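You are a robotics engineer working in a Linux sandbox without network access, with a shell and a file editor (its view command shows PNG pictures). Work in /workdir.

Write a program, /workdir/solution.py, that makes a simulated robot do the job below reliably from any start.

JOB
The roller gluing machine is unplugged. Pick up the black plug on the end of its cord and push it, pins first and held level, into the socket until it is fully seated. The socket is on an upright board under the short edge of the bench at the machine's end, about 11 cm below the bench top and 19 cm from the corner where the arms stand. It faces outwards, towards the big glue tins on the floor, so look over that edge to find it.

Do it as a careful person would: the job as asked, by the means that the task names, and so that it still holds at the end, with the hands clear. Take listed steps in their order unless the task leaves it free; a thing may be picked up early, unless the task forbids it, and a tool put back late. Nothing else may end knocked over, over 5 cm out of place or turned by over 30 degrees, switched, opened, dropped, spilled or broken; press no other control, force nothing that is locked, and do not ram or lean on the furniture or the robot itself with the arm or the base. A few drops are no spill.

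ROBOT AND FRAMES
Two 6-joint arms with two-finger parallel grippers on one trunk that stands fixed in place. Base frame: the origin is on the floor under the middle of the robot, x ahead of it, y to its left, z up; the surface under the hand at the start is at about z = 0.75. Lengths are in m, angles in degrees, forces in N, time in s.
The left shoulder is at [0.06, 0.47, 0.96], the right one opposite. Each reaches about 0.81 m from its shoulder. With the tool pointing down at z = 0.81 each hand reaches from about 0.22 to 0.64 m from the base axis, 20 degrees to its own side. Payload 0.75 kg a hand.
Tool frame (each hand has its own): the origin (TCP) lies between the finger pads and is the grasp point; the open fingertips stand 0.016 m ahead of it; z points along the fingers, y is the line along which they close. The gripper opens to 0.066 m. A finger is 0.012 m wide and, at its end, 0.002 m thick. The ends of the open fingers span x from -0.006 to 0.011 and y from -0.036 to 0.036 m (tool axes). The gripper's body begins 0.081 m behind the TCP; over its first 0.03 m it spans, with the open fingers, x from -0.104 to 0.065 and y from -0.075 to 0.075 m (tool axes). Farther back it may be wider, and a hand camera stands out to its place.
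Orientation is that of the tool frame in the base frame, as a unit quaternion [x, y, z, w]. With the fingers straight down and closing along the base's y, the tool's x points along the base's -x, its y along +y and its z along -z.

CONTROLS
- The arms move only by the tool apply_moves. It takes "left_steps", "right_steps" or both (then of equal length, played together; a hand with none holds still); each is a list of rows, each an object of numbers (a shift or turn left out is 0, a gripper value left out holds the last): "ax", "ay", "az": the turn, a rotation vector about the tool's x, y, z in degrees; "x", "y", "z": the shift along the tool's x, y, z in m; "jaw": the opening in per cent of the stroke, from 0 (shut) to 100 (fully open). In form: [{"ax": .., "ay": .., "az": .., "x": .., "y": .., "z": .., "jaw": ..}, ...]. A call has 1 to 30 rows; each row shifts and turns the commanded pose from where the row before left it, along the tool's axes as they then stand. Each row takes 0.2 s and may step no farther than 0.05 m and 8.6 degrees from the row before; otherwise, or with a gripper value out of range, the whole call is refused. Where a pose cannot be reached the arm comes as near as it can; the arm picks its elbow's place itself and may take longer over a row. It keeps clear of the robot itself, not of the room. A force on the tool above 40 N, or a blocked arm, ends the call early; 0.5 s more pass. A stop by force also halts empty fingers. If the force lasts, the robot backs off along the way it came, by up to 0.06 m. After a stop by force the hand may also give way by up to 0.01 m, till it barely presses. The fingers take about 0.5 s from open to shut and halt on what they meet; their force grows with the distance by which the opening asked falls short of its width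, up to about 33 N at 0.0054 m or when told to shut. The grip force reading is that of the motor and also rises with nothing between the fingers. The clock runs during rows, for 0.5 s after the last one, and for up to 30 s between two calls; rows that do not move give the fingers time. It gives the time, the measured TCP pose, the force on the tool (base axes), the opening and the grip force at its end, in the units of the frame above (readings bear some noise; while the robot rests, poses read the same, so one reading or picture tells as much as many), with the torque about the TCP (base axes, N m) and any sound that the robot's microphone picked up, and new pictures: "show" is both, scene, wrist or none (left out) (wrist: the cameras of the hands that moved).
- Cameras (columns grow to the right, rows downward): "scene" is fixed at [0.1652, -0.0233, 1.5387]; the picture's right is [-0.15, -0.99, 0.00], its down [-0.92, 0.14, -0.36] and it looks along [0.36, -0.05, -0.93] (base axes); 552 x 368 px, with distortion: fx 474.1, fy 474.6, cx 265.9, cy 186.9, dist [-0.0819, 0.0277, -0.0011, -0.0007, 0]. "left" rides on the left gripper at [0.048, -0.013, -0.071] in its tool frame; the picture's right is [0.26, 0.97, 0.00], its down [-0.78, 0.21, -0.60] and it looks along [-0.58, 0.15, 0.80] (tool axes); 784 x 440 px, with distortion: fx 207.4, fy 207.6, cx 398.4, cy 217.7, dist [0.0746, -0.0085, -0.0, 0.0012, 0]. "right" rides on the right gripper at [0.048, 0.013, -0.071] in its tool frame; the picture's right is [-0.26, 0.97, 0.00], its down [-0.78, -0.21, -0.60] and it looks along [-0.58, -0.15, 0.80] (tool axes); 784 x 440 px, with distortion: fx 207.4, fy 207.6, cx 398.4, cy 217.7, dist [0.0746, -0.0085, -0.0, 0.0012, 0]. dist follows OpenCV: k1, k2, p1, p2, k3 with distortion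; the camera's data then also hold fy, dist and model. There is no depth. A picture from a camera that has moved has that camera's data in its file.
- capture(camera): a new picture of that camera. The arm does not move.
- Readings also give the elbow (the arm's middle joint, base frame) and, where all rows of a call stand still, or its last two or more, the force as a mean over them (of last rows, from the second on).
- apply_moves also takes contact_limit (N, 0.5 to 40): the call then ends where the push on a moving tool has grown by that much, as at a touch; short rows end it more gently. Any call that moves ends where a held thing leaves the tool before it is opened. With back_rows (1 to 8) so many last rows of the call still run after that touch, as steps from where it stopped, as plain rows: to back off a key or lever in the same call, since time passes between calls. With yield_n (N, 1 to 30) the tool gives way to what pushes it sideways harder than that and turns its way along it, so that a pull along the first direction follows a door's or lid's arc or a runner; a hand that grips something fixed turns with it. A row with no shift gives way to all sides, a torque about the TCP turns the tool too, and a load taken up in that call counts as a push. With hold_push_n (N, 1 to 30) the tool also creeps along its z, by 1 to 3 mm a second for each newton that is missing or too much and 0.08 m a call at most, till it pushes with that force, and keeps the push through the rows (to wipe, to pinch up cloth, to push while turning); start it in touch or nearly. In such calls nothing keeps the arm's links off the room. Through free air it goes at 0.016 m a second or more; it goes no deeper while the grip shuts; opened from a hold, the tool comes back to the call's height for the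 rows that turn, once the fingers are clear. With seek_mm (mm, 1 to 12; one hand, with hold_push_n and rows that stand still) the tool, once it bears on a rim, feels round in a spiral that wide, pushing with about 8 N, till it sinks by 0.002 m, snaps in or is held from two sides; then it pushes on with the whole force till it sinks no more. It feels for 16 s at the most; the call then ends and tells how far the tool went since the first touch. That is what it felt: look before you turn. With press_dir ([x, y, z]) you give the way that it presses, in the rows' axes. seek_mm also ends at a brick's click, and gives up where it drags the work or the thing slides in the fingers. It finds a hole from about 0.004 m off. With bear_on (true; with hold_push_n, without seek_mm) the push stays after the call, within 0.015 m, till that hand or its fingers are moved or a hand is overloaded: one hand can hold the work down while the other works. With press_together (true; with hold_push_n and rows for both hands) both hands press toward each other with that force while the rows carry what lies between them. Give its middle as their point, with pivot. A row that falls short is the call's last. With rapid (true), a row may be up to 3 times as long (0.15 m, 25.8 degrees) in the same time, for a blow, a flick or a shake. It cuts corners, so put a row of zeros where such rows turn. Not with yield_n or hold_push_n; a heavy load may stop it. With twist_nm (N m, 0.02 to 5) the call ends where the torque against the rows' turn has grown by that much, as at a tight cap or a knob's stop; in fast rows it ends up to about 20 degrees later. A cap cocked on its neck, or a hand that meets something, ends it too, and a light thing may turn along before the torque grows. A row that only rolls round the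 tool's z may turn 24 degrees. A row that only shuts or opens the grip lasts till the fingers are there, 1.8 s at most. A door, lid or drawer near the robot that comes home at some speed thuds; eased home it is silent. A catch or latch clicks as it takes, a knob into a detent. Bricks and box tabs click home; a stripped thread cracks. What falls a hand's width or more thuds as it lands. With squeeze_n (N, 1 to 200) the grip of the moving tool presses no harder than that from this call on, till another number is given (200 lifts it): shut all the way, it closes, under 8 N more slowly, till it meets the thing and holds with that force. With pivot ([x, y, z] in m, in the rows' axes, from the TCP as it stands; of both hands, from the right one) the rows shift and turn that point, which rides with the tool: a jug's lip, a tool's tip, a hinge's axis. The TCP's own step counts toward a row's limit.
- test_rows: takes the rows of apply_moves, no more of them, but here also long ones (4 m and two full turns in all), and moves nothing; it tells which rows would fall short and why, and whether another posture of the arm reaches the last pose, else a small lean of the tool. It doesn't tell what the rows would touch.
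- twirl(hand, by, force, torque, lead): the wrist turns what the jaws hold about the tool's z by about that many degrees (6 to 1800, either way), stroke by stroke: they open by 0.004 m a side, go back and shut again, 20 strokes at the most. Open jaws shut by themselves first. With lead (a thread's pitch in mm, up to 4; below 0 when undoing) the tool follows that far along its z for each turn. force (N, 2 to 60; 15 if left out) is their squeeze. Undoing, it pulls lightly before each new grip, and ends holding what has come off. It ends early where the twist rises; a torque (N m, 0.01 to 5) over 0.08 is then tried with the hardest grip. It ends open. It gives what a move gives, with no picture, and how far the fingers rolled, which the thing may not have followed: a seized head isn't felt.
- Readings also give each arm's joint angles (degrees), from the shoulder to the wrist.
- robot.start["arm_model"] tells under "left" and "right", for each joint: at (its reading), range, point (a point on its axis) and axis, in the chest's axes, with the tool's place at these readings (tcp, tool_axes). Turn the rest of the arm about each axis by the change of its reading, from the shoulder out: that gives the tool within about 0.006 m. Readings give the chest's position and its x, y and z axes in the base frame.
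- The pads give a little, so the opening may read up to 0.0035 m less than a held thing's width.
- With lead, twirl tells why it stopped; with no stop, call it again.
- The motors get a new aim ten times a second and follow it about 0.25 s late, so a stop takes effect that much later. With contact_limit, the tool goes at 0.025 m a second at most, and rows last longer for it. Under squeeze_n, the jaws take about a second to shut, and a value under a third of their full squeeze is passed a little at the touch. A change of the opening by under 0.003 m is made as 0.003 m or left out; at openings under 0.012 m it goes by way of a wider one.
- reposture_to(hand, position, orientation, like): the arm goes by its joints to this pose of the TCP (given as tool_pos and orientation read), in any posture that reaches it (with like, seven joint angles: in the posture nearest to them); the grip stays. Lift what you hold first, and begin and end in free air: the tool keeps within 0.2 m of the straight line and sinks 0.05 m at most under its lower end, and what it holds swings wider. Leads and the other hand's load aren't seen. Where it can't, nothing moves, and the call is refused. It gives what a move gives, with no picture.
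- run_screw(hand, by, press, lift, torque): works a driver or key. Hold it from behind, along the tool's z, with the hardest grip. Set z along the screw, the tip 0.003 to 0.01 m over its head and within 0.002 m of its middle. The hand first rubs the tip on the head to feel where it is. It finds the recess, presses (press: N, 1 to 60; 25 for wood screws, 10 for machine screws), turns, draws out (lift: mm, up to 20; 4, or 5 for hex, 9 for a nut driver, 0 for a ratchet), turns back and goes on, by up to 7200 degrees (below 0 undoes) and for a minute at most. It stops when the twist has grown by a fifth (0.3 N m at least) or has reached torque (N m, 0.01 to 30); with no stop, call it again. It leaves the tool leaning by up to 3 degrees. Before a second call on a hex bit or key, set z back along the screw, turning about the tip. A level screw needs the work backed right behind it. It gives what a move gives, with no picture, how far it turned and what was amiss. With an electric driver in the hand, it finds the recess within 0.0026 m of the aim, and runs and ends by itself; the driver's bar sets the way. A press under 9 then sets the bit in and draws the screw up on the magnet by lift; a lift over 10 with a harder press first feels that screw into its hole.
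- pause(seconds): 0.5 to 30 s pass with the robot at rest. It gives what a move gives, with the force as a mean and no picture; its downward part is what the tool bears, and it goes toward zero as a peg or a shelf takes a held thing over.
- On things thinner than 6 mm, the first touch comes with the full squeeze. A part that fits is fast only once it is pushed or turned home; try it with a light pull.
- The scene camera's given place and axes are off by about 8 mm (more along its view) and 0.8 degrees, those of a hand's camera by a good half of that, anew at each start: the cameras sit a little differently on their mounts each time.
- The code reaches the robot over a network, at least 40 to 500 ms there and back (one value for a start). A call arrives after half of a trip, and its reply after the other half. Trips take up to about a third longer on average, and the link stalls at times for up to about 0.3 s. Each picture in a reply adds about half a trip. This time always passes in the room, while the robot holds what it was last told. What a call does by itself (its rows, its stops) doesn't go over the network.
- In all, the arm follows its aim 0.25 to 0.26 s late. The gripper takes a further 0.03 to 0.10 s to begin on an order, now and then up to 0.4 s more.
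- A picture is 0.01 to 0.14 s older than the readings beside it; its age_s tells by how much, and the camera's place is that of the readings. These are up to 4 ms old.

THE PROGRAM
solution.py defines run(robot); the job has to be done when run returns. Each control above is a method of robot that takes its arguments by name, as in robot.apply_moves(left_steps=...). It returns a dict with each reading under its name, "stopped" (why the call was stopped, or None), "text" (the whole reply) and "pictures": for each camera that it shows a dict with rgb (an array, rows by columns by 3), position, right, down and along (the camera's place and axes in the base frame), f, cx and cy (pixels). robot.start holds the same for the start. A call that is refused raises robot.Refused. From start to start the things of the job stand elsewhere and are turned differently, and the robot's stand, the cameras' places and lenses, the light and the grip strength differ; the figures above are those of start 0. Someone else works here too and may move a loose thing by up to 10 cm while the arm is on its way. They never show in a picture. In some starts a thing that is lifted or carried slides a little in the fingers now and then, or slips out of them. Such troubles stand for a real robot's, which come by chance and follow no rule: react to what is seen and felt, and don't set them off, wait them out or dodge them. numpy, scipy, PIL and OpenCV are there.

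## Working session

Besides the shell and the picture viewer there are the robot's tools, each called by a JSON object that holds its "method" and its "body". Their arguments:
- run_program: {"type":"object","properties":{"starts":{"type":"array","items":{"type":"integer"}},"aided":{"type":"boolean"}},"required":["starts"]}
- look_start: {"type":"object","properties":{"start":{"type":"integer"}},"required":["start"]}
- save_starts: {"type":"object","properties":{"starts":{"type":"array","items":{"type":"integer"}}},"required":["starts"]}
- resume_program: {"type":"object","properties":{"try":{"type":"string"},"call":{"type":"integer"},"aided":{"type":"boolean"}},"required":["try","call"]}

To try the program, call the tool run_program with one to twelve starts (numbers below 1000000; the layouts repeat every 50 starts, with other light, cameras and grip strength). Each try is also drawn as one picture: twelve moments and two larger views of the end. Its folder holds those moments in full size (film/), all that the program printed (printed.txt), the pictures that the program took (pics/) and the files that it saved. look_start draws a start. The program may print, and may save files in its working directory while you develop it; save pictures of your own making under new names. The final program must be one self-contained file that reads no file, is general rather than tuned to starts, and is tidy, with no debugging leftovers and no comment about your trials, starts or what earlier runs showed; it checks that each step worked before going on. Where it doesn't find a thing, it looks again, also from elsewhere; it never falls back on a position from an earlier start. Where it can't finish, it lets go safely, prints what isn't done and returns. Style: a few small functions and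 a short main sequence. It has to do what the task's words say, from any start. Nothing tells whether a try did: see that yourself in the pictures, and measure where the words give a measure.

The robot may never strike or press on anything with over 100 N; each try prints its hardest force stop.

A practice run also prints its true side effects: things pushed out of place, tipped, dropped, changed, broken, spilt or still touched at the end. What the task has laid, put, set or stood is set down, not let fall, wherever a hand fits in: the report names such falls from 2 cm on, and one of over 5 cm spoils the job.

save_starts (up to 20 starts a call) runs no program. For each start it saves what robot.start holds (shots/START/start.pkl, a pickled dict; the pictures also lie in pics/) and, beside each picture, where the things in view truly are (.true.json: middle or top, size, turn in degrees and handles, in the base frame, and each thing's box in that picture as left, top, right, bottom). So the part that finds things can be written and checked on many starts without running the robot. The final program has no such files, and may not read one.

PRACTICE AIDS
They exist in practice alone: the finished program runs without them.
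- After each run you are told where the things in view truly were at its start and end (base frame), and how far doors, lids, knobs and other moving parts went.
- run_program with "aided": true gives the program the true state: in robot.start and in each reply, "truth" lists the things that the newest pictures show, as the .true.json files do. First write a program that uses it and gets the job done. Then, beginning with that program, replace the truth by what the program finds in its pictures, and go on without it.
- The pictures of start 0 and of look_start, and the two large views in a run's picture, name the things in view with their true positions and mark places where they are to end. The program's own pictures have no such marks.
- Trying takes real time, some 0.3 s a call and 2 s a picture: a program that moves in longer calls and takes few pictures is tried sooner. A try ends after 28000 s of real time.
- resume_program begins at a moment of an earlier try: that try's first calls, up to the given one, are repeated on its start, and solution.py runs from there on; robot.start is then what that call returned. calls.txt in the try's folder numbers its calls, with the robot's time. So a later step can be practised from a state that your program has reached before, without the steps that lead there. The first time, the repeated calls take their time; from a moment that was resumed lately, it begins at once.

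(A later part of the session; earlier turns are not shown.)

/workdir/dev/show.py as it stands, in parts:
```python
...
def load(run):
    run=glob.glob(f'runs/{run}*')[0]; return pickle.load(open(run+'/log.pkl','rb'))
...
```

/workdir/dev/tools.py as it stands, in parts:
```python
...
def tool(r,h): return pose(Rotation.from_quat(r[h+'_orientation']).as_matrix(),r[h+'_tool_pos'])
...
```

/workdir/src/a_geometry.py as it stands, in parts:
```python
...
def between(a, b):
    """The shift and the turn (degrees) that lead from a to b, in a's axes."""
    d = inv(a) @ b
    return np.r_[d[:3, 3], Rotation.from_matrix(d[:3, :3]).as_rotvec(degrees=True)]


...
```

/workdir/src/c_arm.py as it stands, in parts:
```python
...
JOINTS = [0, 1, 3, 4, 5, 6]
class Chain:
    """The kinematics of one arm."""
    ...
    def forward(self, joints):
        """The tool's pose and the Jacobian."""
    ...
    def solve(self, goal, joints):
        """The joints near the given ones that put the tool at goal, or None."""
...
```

```bash
cd /workdir && cat dev/brief.sh dev/show.py dev/tools.py dev/hand.py; ls runs dev
```

```text
#!/bin/sh
# arm lines, tips and stops from a given step on
sed -n "/$2/,\$p" runs/$1*/debug.txt | grep -v "^c[0-9]* t.* \(tips\|socket\) 0" | sed -e 's/^c[0-9]* t[0-9]* #\([0-9]*\) [a-z_>]* plug \([0-9.]*\) .*s) /      #\1 \2 /' -e 's/>go>reach//; s/>reach//; s/ left p\[[^]]*\]//; s/{.stride.: [0-9.]*}//' | cut -c1-170
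exec(open('dev/tools.py').read())
def load(run):
    run=glob.glob(f'runs/{run}*')[0]; return pickle.load(open(run+'/log.pkl','rb'))
def view(e):
    v=View(e['picture'],e['place']); v.hidden=np.unpackbits(e['hidden'])[:v.grey.size].reshape(v.grey.shape); return v
def tile(e,label,W=390,r=None):
    v=view(e); far=np.linalg.norm(e['at'][:3,3]-v.place[:3,3]); r=r or {'plug':0.05,'socket':0.075,'tips':0.06}[e['name']]
    h=r/far*v.lens[0,0]; items=[(e['shape'],e['at'],(0,255,0))]
    if e['name']=='plug': items.append(([(p,1) for p in PINS]+[(BODY,None)],e['at'],(0,0,255)))
    return draw(v,items,half=(h,h*0.8),k=W/2/h,text=f"{label} {e['who'].split('>')[0]} {e['score']:.2f}")
if __name__=='__main__':
    I=[]
    for a in sys.argv[2:]:
        run,_,sel=a.partition(':'); L=load(run)
        idx=[i for i,e in enumerate(L) if (not sel and e['name']!='tips') or any(s and (s==str(i) or s==str(i-len(L)) or (not s.lstrip('-').isdigit() and s in e['who'] and e['name']!='tips')) for s in sel.split(','))]
        I+=[tile(L[i],f'{run[-3:]}#{i}',1950//int(sys.argv[1])) for i in idx]
    mont(I,int(sys.argv[1]),w=1950//int(sys.argv[1]))
import glob,json,pickle,sys
exec(open('src/a_geometry.py').read()); exec(open('src/b_vision.py').read())
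sys.path.insert(0,'dev'); from mont import mont
np.set_printoptions(precision=4,suppress=True,linewidth=200)
def tool(r,h): return pose(Rotation.from_quat(r[h+'_orientation']).as_matrix(),r[h+'_tool_pos'])
def truth(r,name='roller gluing machine plug'):
    for t in r.get('truth') or []:
        if t['name']==name: return t
def draw(v,items,centre=None,half=(70,55),k=4,text='',gamma=0.7):
    """items: (shape,at,hidden,colour)"""
    if centre is None: centre=v.pixels([items[0][1][:3,3]])[0]
    M=np.float32([[k,0,k*(half[0]-centre[0])],[0,k,k*(half[1]-centre[1])]])
    im=cv2.warpAffine(v.rgb[...,::-1],M,(int(2*half[0]*k),int(2*half[1]*k)),flags=cv2.INTER_CUBIC)
    im=np.ascontiguousarray((255*(np.clip(im,0,255)/255)**gamma).astype('u1'))
    for shape,at,col in items:
        P,n,s=v.outline(shape,at)
        if len(P):
            for u in v.pixels(carry(at,P))@M[:,:2].T+M[:,2]: cv2.circle(im,(int(round(u[0]*8)),int(round(u[1]*8))),6,col,-1,cv2.LINE_AA,3)
    cv2.putText(im,text,(4,14),0,0.45,(0,255,255),1); return im
def ypr(T):
    return np.round(Rotation.from_matrix(T[:3,:3]).as_euler('ZXY',degrees=True),1)
exec(open('src/c_arm.py').read())
exec(open('dev/tools.py').read())
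from scipy.spatial import cKDTree
def frustum(a,b):
    a=np.array(a);b=np.array(b);P=[]
    for t in np.linspace(0,1,int(abs(a[4]-b[4])/0.004)+2):
        x0,x1,y0,y1,z=a+(b-a)*t
        X,Y=np.meshgrid(np.linspace(x0,x1,int(abs(x1-x0)/0.004)+2),np.linspace(y0,y1,int(abs(y1-y0)/0.004)+2))
        P.append(np.c_[X.ravel(),Y.ravel(),np.full(X.size,z)])
    return np.vstack(P)
def box(x0,x1,y0,y1,z0,z1): return frustum((x0,x1,y0,y1,z0),(x0,x1,y0,y1,z1))
def hand(h,w):
    parts={}
    for s in (1,-1):
        parts[f'f{s}']=np.vstack([frustum((-0.0022,0.008,s*w,s*(w+0.002),0.016),(-0.018,0.018,s*(w+0.004),s*(w+0.02),-0.03)),frustum((-0.018,0.018,s*(w+0.004),s*(w+0.02),-0.03),(-0.03,0.026,s*(w+0.005),s*(w+0.028),-0.07)),box(-0.018,0.018,s*(w+0.005),s*(w+0.028),-0.07,-0.095)])
    parts['rail']=box(-0.022,0.022,-0.075,0.075,-0.081,-0.12)
    parts['motor']=box(-0.025,0.025,-0.025,0.025,-0.12,-0.22)
    c=-0.013 if h=='left' else 0.013
    parts['cube']=np.vstack([box(0.04,0.065,c-0.012,c+0.012,-0.067,-0.092),box(0.02,0.05,c-0.004,c+0.004,-0.085,-0.10)])
    parts['housing']=np.vstack([box(-0.104,-0.05,-0.025,0.025,-0.095,-0.15),box(-0.06,-0.02,-0.018,0.018,-0.11,-0.15)])
    return np.vstack(list(parts.values())),np.concatenate([[k]*len(v) for k,v in parts.items()])
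def clear(L,TL,R,TR,skip=0.0):
    ka=L[0][:,2]<-skip; kb=R[0][:,2]<-skip
    d,i=cKDTree(carry(TR,R[0][kb])).query(carry(TL,L[0][ka])); j=d.argmin()
    return round(d[j]*1000),L[1][ka][j],R[1][kb][i[j]]
def GR(lam,cam,y=0.004): return shift(0,y,-0.006)@turn(x=-lam)@aim((0,0,-1),(0,cam,0))@shift(-0.003,0,-0.016)
def GL(e,A):
    E,a=np.radians([e,A]); return shift(0,-0.0235,0)@aim((np.cos(E)*np.sin(a),np.sin(E),-np.cos(E)*np.cos(a)),(0,1,0))@shift(-0.0079,0,-0.016)
if __name__=='__main__':
    print(GR(20,1)[:3,2])
    L=hand('left',0.014); R=hand('right',0.018); Ro=hand('right',0.026)
    for e,A in ((30,43),(35,43),(45,30),(55,30),(55,43),(35,60),(45,20)):
        print(e,A,' | '.join('%2d %-7s %-7s %2d'%(*clear(L,GL(e,A),R,GR(lam,cam),0.02),clear(L,GL(e,A),Ro,GR(lam,cam),-1)[0]) for lam in (0,15,30) for cam in (1,-1)))
dev:
arm.py
base.py
brief.sh
crop.py
e10.py
e11.py
e12.py
e13.py
e2.py
e3.py
e4.py
e5.py
e6.py
e7.py
e8.py
e9.py
geom.py
hand.py
hsearch.py
kin.py
mont.py
mounts.pkl
reach.py
reach2.py
reach3.py
shapefit.py
show.py
stiff.py
tools.py
zoom.py

runs:
003_start0
004_start0
004_start5
004_start9
005_start5
006_start0
006_start1
007_start13
007_start16
007_start17
007_start26
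007_start5
007_start7
008_start18
009_start18
010_start18
011_start18
012_start18
013_start13
014_start13
015_start17
016_start17
017_start17
018_start0
018_start5
018_start9
019_start5
019_start9
020_start0
020_start9
021_start0
```

```bash
cd /workdir && dev/brief.sh 021 "start_pins" ; python dev/show.py 5 021_start0:press_home
```

```text
  c36 start_pins q[  38.7   62.    76.    83.5   11.5 -102.5] lag[ 0.   0.5  0.   2.  -0.4 -2. ] w9.5 F[-7.6  8.1 10.9] 
      #27 0.84 T[529.  39. 640.] y4.0 t91
   tips [0.7 0.8 7.5] [ 0.5 -2.6  0.4]
  c38 start_pins q[  38.3   62.6   74.8   80.9   13.5 -101.6] lag[-0.3  0.6 -0.2  0.7  0.3 -1.3] w9.5 F[-8.7  5.3 11.2] 
      #29 0.85 T[529.  35. 640.] y2.0 t91
   tips [-0.   0.3  4.2] [-0.7 -0.8  0.2]
  c40 start_pins q[ 38.6  63.2  73.   73.3  14.2 -94.5] lag[ 0.1  0.4  0.1  1.8 -0.1 -1.9] w9.5 F[-8.9  6.9 11.4] 
      #31 0.83 T[528.  31. 639.] y1.0 t90
   tips [-1.5  1.6  0.1] [-0.   0.1  0.8]
  c42 start_pins q[ 38.4  62.8  73.8  76.2  13.7 -97.3] lag[-0.3 -2.3  0.8  1.8 -0.3 -2.2] w9.5 F[  9.6  -6.8 -16.3] 
      #33 0.85 T[530.  34. 641.] y2.0 t91
   tips [ 0.3 -0.2  3. ] [-0.  -0.5  0.2]
  c44 start_pins q[ 38.8  63.1  73.2  75.2  13.7 -96.1] lag[ 0.   0.5 -0.3  0.2  0.1 -0.5] w9.5 F[-10.1   7.7  10.4] 
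      #35 0.85 T[528.  30. 639.] y1.0 t90
   tips [-1.6  1.1 -0.6] [-0.1 -0.4  0.4]
  c46 start_pins q[ 38.3  63.1  73.3  75.1  14.4 -96.7] lag[-0.3 -2.6  0.9  0.9 -0.  -1.2] w9.5 F[ 10.6  -9.2 -16.7] 
      #37 0.85 T[530.  34. 640.] y1.0 t91
   tips [0.7 0.8 2.6] [-0.  -0.4  0.5]
  c48 start_pins q[ 38.5  63.3  72.8  75.2  14.3 -97.7] lag[ 0.2  0.5 -0.1 -0.  -0.6 -0.2] w9.5 F[-9.6  7.4 10.3] 
      #39 0.86 T[530.  30. 640.] y0.0 t90
   tips [0.2 0.1 0.6] [-0.6  0.9 -0.4]
  c50 start_pins q[ 39.3  63.4  71.8  68.8  13.4 -90.3] lag[ 0.2  0.5 -0.   0.2 -0.7 -0.5] w9.5 F[-8.6  7.8 10.2] 
      #41 0.83 T[530.  27. 640.] y1.0 t89
   tips [ 0.   0.5 -2.8] [-0.2  0.1 -0.3]
  c52 start_pins q[ 39.4  63.8  70.5  63.2  13.9 -84.7] lag[ 0.4  0.6 -0.1  0.6 -0.2 -0.7] w9.5 F[-10.8  11.5  11.7] 
      #43 0.84 T[530.  25. 640.] y1.0 t89
   tips [ 0.5  1.2 -6.4] [1.9 0.7 0.7]
  c54 start_pins q[ 39.3  63.9  71.6  75.5  13.3 -96.1] lag[ 0.5  0.4  0.9  3.1 -0.7 -2.8] w9.5 F[1.7 3.8 6.8] 
      #45 0.83 T[530.  24. 640.] y1.0 t89
   tips [ 0.5  1.1 -7.5] [1.9 0.6 1.3]
  c56 start_pins q[  39.4   64.    73.4   93.    12.6 -113.3] lag[ 0.6  0.6  0.6  1.5 -0.6 -0.9] w9.5 F[-0.3  5.8  8.4] 
      #47 0.84 T[530.  24. 640.] y0.0 t90
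   tips [ 0.5  0.8 -7.9] [0.4 1.5 1.2]
  c58 start_pins q[  40.3   63.8   74.6  106.6   10.6 -125.1] lag[ 0.5 -2.4  0.6  1.2 -0.1 -1.4] w9.7 F[  7.9  -4.3 -15. ] 
      #49 0.82 T[531.  22. 640.] y-1.0 t90
   tips [ 1.   0.7 -9.2] [0.1 1.1 0.2]
  c60 start_pins q[  40.9   63.8   74.6  111.9    9.4 -129.3] lag[ 0.6 -2.4  0.7  1.8 -0.2 -1.4] w9.7 F[  6.2  -1.7 -12.7] 
      #51 0.84 T[531.  22. 641.] y-2.0 t88
   tips [ 0.3  0.9 -9.5] [2.1 3.  0.9]
  c62 start_pins q[  41.9   63.8   76.5  140.3    9.6 -154.6] lag[ 0.4  0.7  0.7  2.4  0.9 -2.1] w9.5 F[-6.9 11.  16.1] 
      #53 0.83 T[531.  21. 641.] y-3.0 t88
  c64 press_home>grip q[  42.2   64.2   76.5  140.2    9.9 -154.3] lag[ 0.1  0.2  0.7  2.4  0.6 -2.4] w29.5 F[-6.1  7.8 11.2] {'jaw': 45, 'rest': 2}
      #55 0.74 T[530.  22. 639.] y-1.0 t92
   tips [-0.7 -0.  -9.4] [-2.5  3.6  2.2]
  c66 press_home q[  40.1   59.1   87.5  149.4   15.6 -165.3] lag[-0.3 -2.1  0.9  1.5  0.5 -1.5] w29.5 F[ 10.3 -10.1 -13.2] 
  c67 press_home>grip q[  40.    59.    87.7  150.    15.7 -165.4] lag[-0.2 -2.   0.7  0.9  0.3 -1.5] w0.0 F[ 10.5  -9.7 -13.6] {'jaw': 0, 'rest': 2}
      #57 0.84 T[530.  22. 639.] y-1.0 t92
   tips [-0.2  0.2 -9.6] [-2.7  3.3  1.6]
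  !! 69 press_home>drive stopped in row 9 (left hand): the force on the tool passed its limit at 51 N (the readings are from after the stop); the commanded pose is now th
  c69 press_home q[ 38.5  62.4  76.6  77.6  15.2 -97.9] lag[0. 0. 0. 0. 0. 0.] w0.5 F[ 5.5 -3.  -0.9] 
      #59 0.85 T[530.  21. 639.] y-1.0 t93
   tips [ -0.7   1.1 -10.6] [-3.1  1.2 -0.6]
  !! 71 press_home>drive stopped in row 4 (left hand): the force on the tool passed its limit at 40 N (the readings are from after the stop); the commanded pose is now th
  c71 press_home q[ 37.8  65.6  71.4  59.6  16.6 -80.4] lag[0. 0. 0. 0. 0. 0.] w0.0 F[ 12.5  -9.1 -13.5] 
  c72 press_home>press q[ 38.1  65.5  69.9  54.6  16.5 -75.9] lag[ 0.4 -0.1 -0.8 -0.2 -0.  -0.1] w0.0 F[-0.5  1.5 -8.4] {'rest': 2}
      #61 0.85 T[530.  21. 640.] y-1.0 t91
   tips 5 [  1.    2.4 -12.2] [-2.5  0.8  0.3] finger [-0.4 -4.3 34.3]
  c74 press_home>press q[ 38.8  65.1  70.6  56.1  12.9 -77.4] lag[ 0.9 -0.4  0.2  2.4 -0.2 -2.6] w0.0 F[ 13.5  -5.  -15.4] {'rest': 2}
      #63 0.86 T[530.  20. 641.] y-1.0 t88
   tips 5 [ 0.1 -0.9 -9.8] [-1.2  1.6 -0.2] finger [ 5.3 -9.6 34.4]
  c76 press_home>press q[ 38.8  65.1  71.   60.6  12.1 -81.3] lag[ 1.6 -0.3 -0.1  2.3 -0.1 -2. ] w0.0 F[ 11.8   0.6 -12.5] {'rest': 2}
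      #65 0.87 T[530.  20. 641.] y-2.0 t87
   tips 8 [  0.7   0.5 -11.9] [ 1.1  1.9 -0.2] finger [  7.5 -10.9  32.3]
  c78 press_home>press q[ 38.7  65.1  71.6  66.7  11.8 -86.9] lag[ 2.3 -0.4 -0.5  2.8  0.2 -2.4] w0.0 F[  9.3   6.4 -10.1] {'rest': 2}
      #67 0.87 T[530.  20. 641.] y-2.0 t87
   tips 12 [  0.2  -0.6 -10.2] [ 0.1  2.  -0.2] finger [  7.1 -10.8  33.5]
  c80 press_home>press q[ 39.2  65.1  71.3  62.   11.7 -82. ] lag[ 2.6 -0.5 -0.9  0.8  0.6 -0.9] w0.0 F[ 4.6 10.4 -6.9] {'rest': 2}
      #69 0.85 T[530.  18. 640.] y2.0 t89
   tips 16 [  0.1   0.  -13.4] [0.  0.2 0.1] finger [  4.4 -10.   31.1]
  c82 press_home>press q[ 39.4  65.1  70.8  58.5  11.7 -79.2] lag[ 3.4 -0.6 -1.1  3.1  0.4 -1.9] w0.0 F[-0.1 18.1 -3.1] {'rest': 2}
      #71 0.85 T[530.  17. 641.] y1.0 t88
   tips 20 [  0.4  -0.1 -14. ] [0.  0.3 0. ] finger [  5.  -10.6  30. ]
  c84 press_home>press q[ 39.5  65.1  70.7  57.3  11.7 -77.6] lag[ 4.3 -0.8 -1.5  3.6  0.5 -2.4] w0.0 F[-0.1 22.2 -1.2] {'rest': 2}
      #73 0.85 T[530.  17. 641.] y1.0 t88
   tips 25 [  0.4  -0.6 -13.9] [-0.6  0.2 -0. ] finger [  5.  -10.7  29.8]
  c86 press_home>press q[ 39.3  65.1  70.8  59.8  11.8 -80.6] lag[ 5.2 -1.1 -1.7  3.4  0.4 -1.7] w0.0 F[ 4.8 25.  -3.2] {'rest': 2}
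      #75 0.85 T[530.  17. 641.] y1.0 t88
   tips 30 [  0.9   0.3 -14.7] [ 0.3 -0.2 -0.2] finger [  5.2 -11.4  29.8]
  c88 press_home>press q[ 39.2  65.2  70.6  60.   12.1 -80.3] lag[ 6.2 -1.2 -1.9  4.1  0.6 -2.8] w0.0 F[ 3.1 29.6 -0.6] {'rest': 2}
      #77 0.86 T[530.  17. 641.] y1.0 t88
   tips 35 [  0.8   0.  -14.6] [ 0.2  0.3 -0.3] finger [  6.  -12.1  29.6]
  !! 90 press_home>drive stopped in row 5 (left hand): the force on the tool passed its limit at 40 N (the readings are from after the stop); the commanded pose is now th
  c90 press_home q[ 39.8  64.7  73.7  70.2  11.8 -90.8] lag[0. 0. 0. 0. 0. 0.] w0.0 F[-6.3  4.6  4.3] 
      #79 0.83 T[530.  16. 640.] y2.0 t90
   tips [  0.7   0.5 -15.2] [-0.2 -0.7  0.3]
```

View /tmp/a.png

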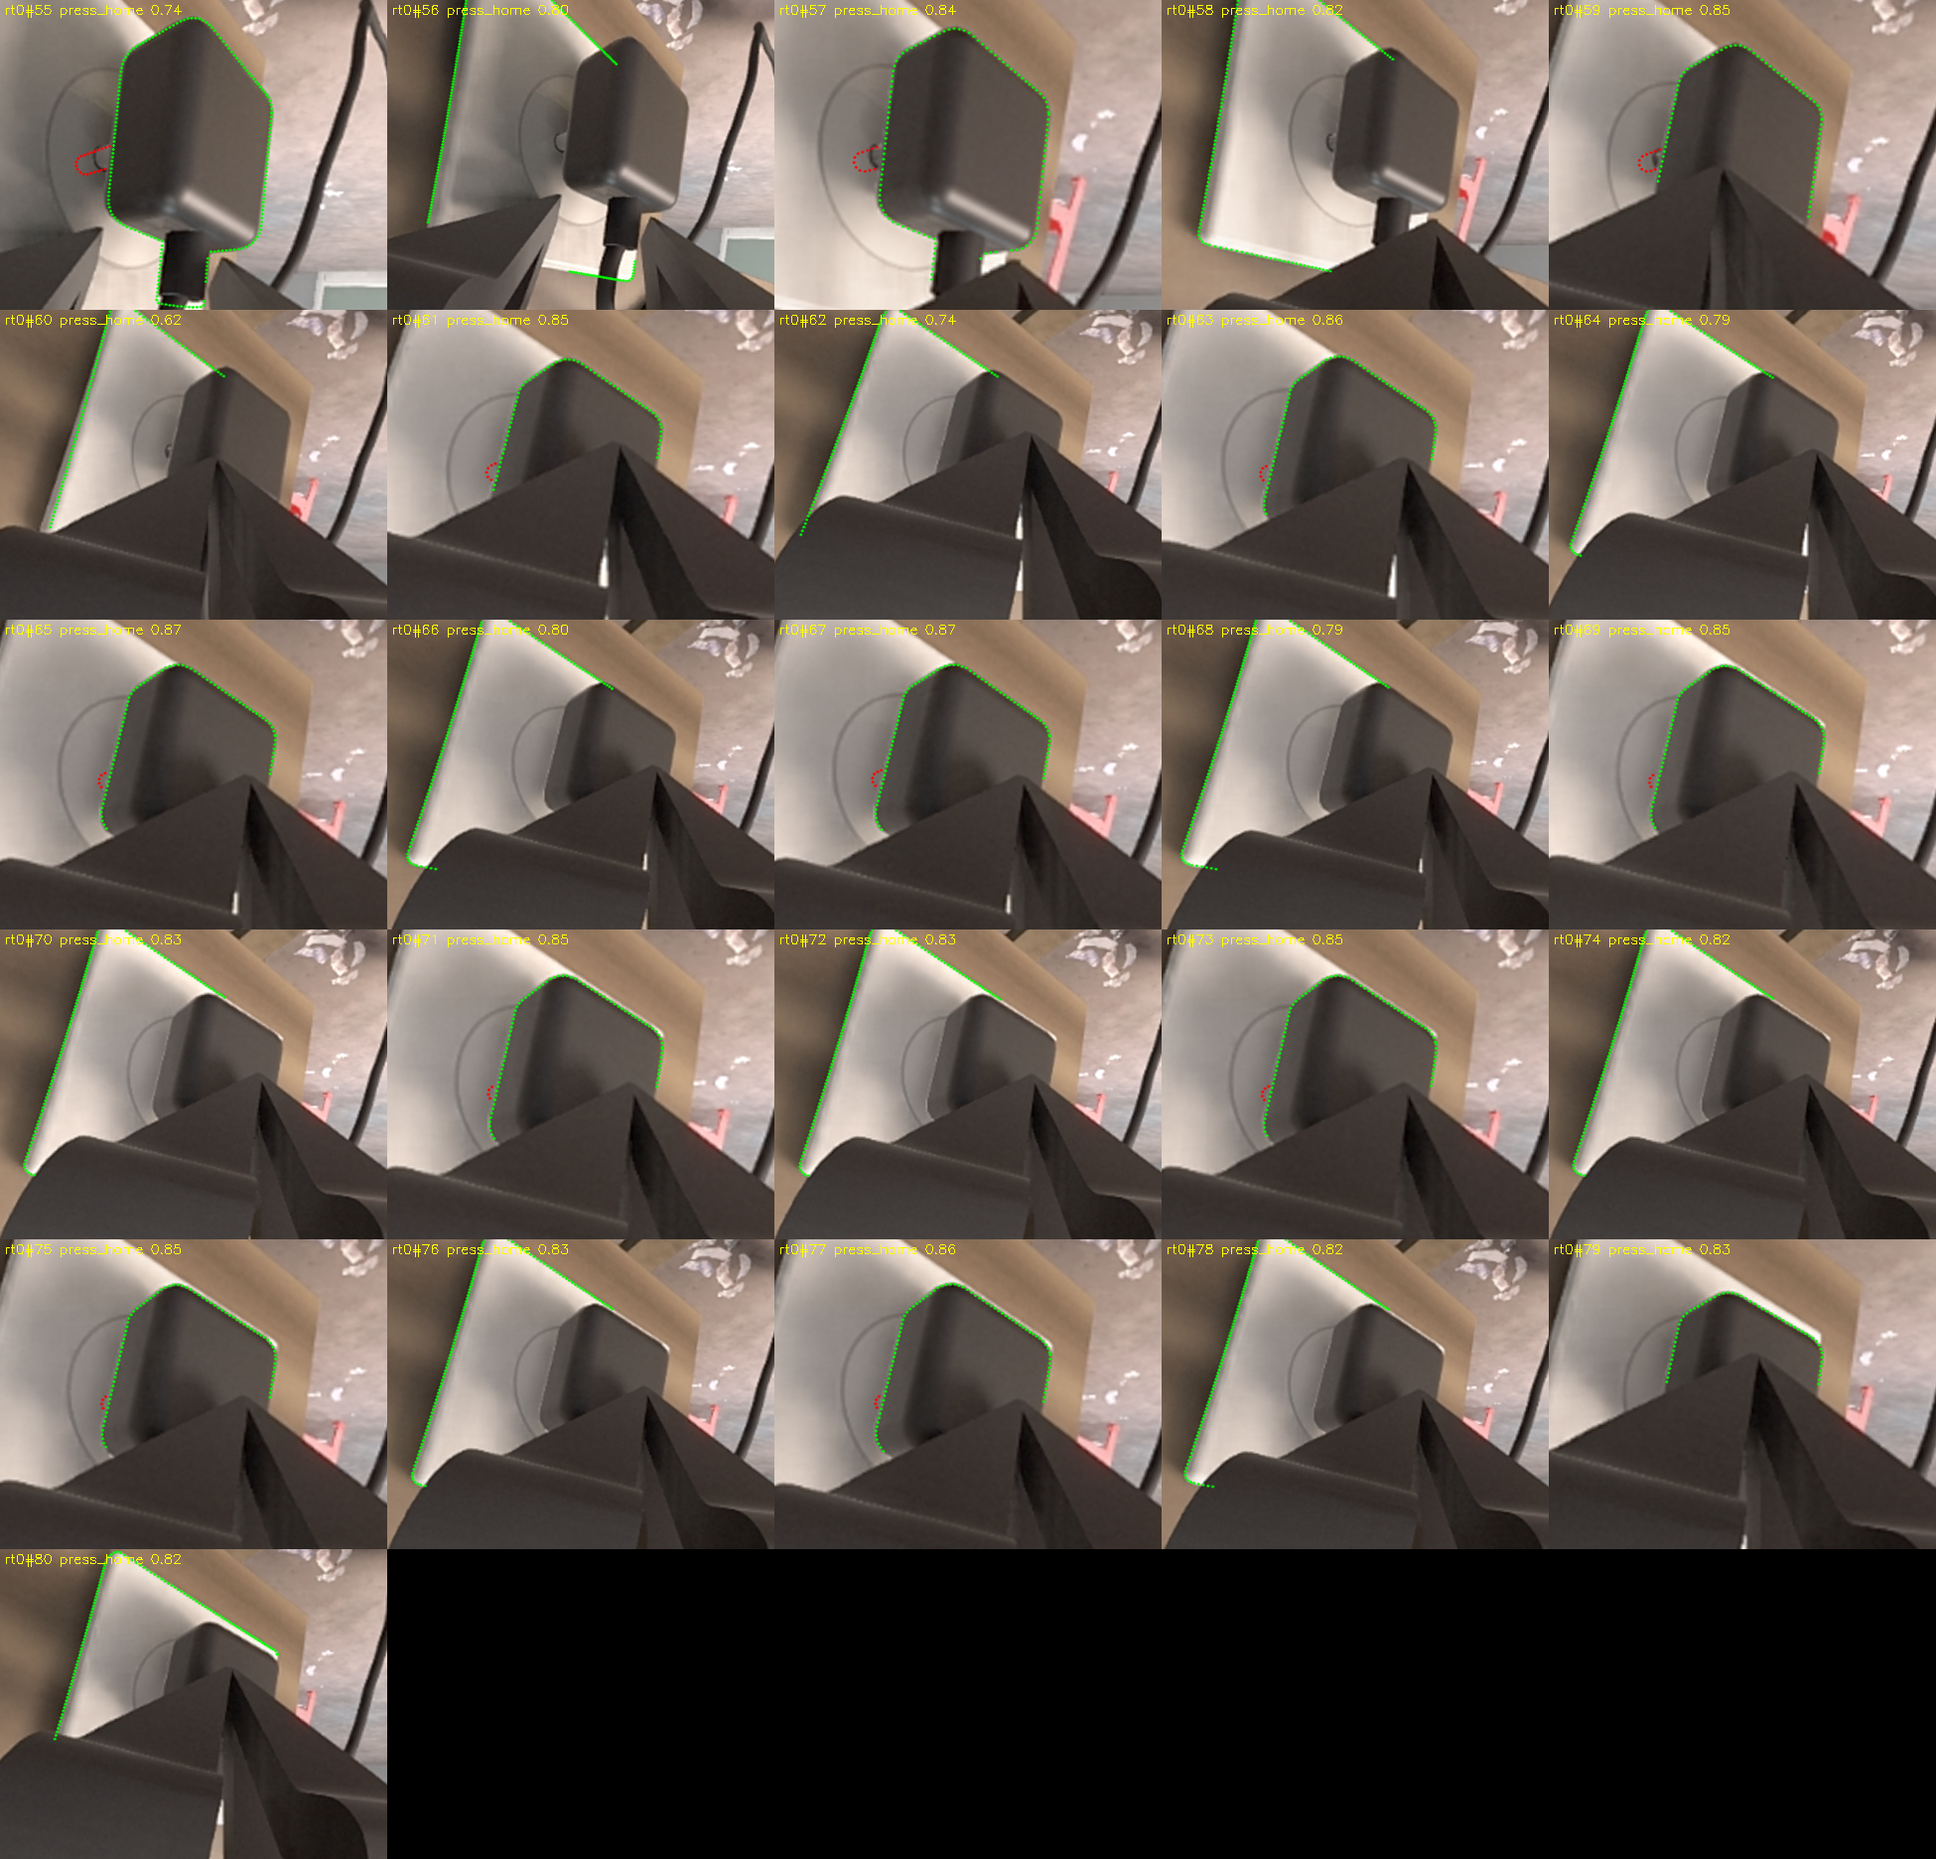

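```bash
cd /workdir && cat > /tmp/t.py <<'E'
exec(open('dev/show.py').read().split("if __name__")[0])
st=pickle.load(open('shots/0/start.pkl','rb')); ch=Chain(st,'left')
np.set_printoptions(precision=2)
print(ch.low,ch.high)
for e in load('021_start0'):
    if e['name']=='socket' and 30<e['call']<56:
        r=e['reply']; raw=np.array(r['left_joint angles']); T=tool(r,'left'); q=ch.solve(T,raw[JOINTS])
        print(e['call'],raw,'solve-raw',q-raw[JOINTS],'fk-read',between(T,ch.forward(raw[JOINTS])[0])*[1e3,1e3,1e3,1,1,1], 'sock',e['at'][:3,3]*1000)
print(r['left_orientation'],r['left_tool_pos'],r['left_elbow'])
print(ch.points, ch.end[:3,3])
E
python /tmp/t.py
```

```text
[-175. -104.    2. -175. -105. -175.] [175.  70. 178. 175. 126. 175.]
31 [  34.1   53.     0.    89.5   96.8   14.7 -118.8] solve-raw [ 0.03 -0.01  0.    0.12 -0.05  0.02] fk-read [0.17 0.03 0.   0.04 0.01 0.11] sock [520.22  12.84 629.63]
33 [  36.6   58.3    0.    81.4   86.3   13.5 -107.1] solve-raw [ 0.   -0.04 -0.01  0.19 -0.06 -0.2 ] fk-read [ 0.6  -0.37  0.21  0.09  0.07 -0.03] sock [522.24  11.44 632.59]
35 [  38.    61.     0.    77.7   86.1   12.4 -105.2] solve-raw [ 0.05 -0.04  0.01  0.49 -0.06 -0.51] fk-read [ 0.79  0.17  0.08  0.06  0.12 -0.08] sock [522.78  10.81 634.04]
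37 [  38.7   62.     0.    76.    83.2   11.5 -102.3] solve-raw [ 0.02  0.03 -0.08 -0.19  0.04  0.2 ] fk-read [ 0.34  0.27 -0.18 -0.05  0.02 -0.01] sock [522.94  10.46 634.91]
39 [  38.2   62.7    0.    74.7   81.3   13.7 -102.1] solve-raw [ 0.06 -0.02 -0.05 -0.54  0.02  0.56] fk-read [ 0.42  0.61 -0.03 -0.06 -0.05 -0.02] sock [523.    10.32 634.53]
41 [ 38.6  63.3   0.   72.9  73.2  14.1 -94.3] solve-raw [ 0.   -0.05  0.03  0.38  0.17 -0.29] fk-read [ 0.66  0.52  0.22 -0.15  0.12  0.07] sock [523.82   9.51 635.51]
43 [ 38.4  62.8   0.   73.9  76.9  13.6 -98. ] solve-raw [ 0.04 -0.04 -0.06 -0.66  0.09  0.67] fk-read [ 0.56  0.52  0.14 -0.1  -0.05 -0.03] sock [523.55   9.81 635.1 ]
45 [ 38.8  63.2   0.   73.2  74.6  13.8 -95.7] solve-raw [-0.03 -0.03 -0.11 -0.3   0.1   0.26] fk-read [ 0.9  -0.39  0.26 -0.03  0.06 -0.04] sock [523.94   9.65 635.52]
47 [ 38.2  63.1   0.   73.4  75.3  14.3 -96.7] solve-raw [ 0.06 -0.05 -0.09 -0.43  0.    0.35] fk-read [ 1.17  0.27  0.17 -0.01  0.03 -0.15] sock [523.55   9.89 635.16]
49 [ 38.5  63.3   0.   72.8  74.8  14.2 -97.4] solve-raw [ 0.04 -0.04 -0.    0.11 -0.02 -0.11] fk-read [ 0.65  0.26  0.1   0.01  0.06 -0.05] sock [524.14   8.65 634.98]
51 [ 39.2  63.5   0.   71.7  68.4  13.5 -90.2] solve-raw [ 0.04 -0.04 -0.01  0.29  0.   -0.18] fk-read [ 0.82  0.31  0.11 -0.02  0.11  0.06] sock [524.62   7.81 636.41]
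53 [ 39.4  63.8   0.   70.5  63.8  13.9 -85.2] solve-raw [-0.01  0.01  0.03  0.33 -0.01 -0.29] fk-read [-0.13  0.   -0.07 -0.    0.04  0.05] sock [525.02   8.86 637.01]
55 [ 39.3  63.9   0.   71.7  76.1  13.1 -96.4] solve-raw [ 0.04  0.02  0.05  0.54 -0.07 -0.54] fk-read [-0.03  0.37 -0.17  0.03  0.06 -0.04] sock [524.39   9.93 635.62]
[0.498, 0.786, -0.159, 0.329] [0.5225, 0.0345, 0.6772] [0.2889, 0.2831, 1.0378]
[[0.06 0.47 0.91]
 [0.06 0.47 0.96]
 [0.16 0.33 1.21]
 [0.28 0.17 1.21]
 [0.34 0.09 1.21]
 [0.34 0.09 1.11]] [0.34 0.09 1.01]
```

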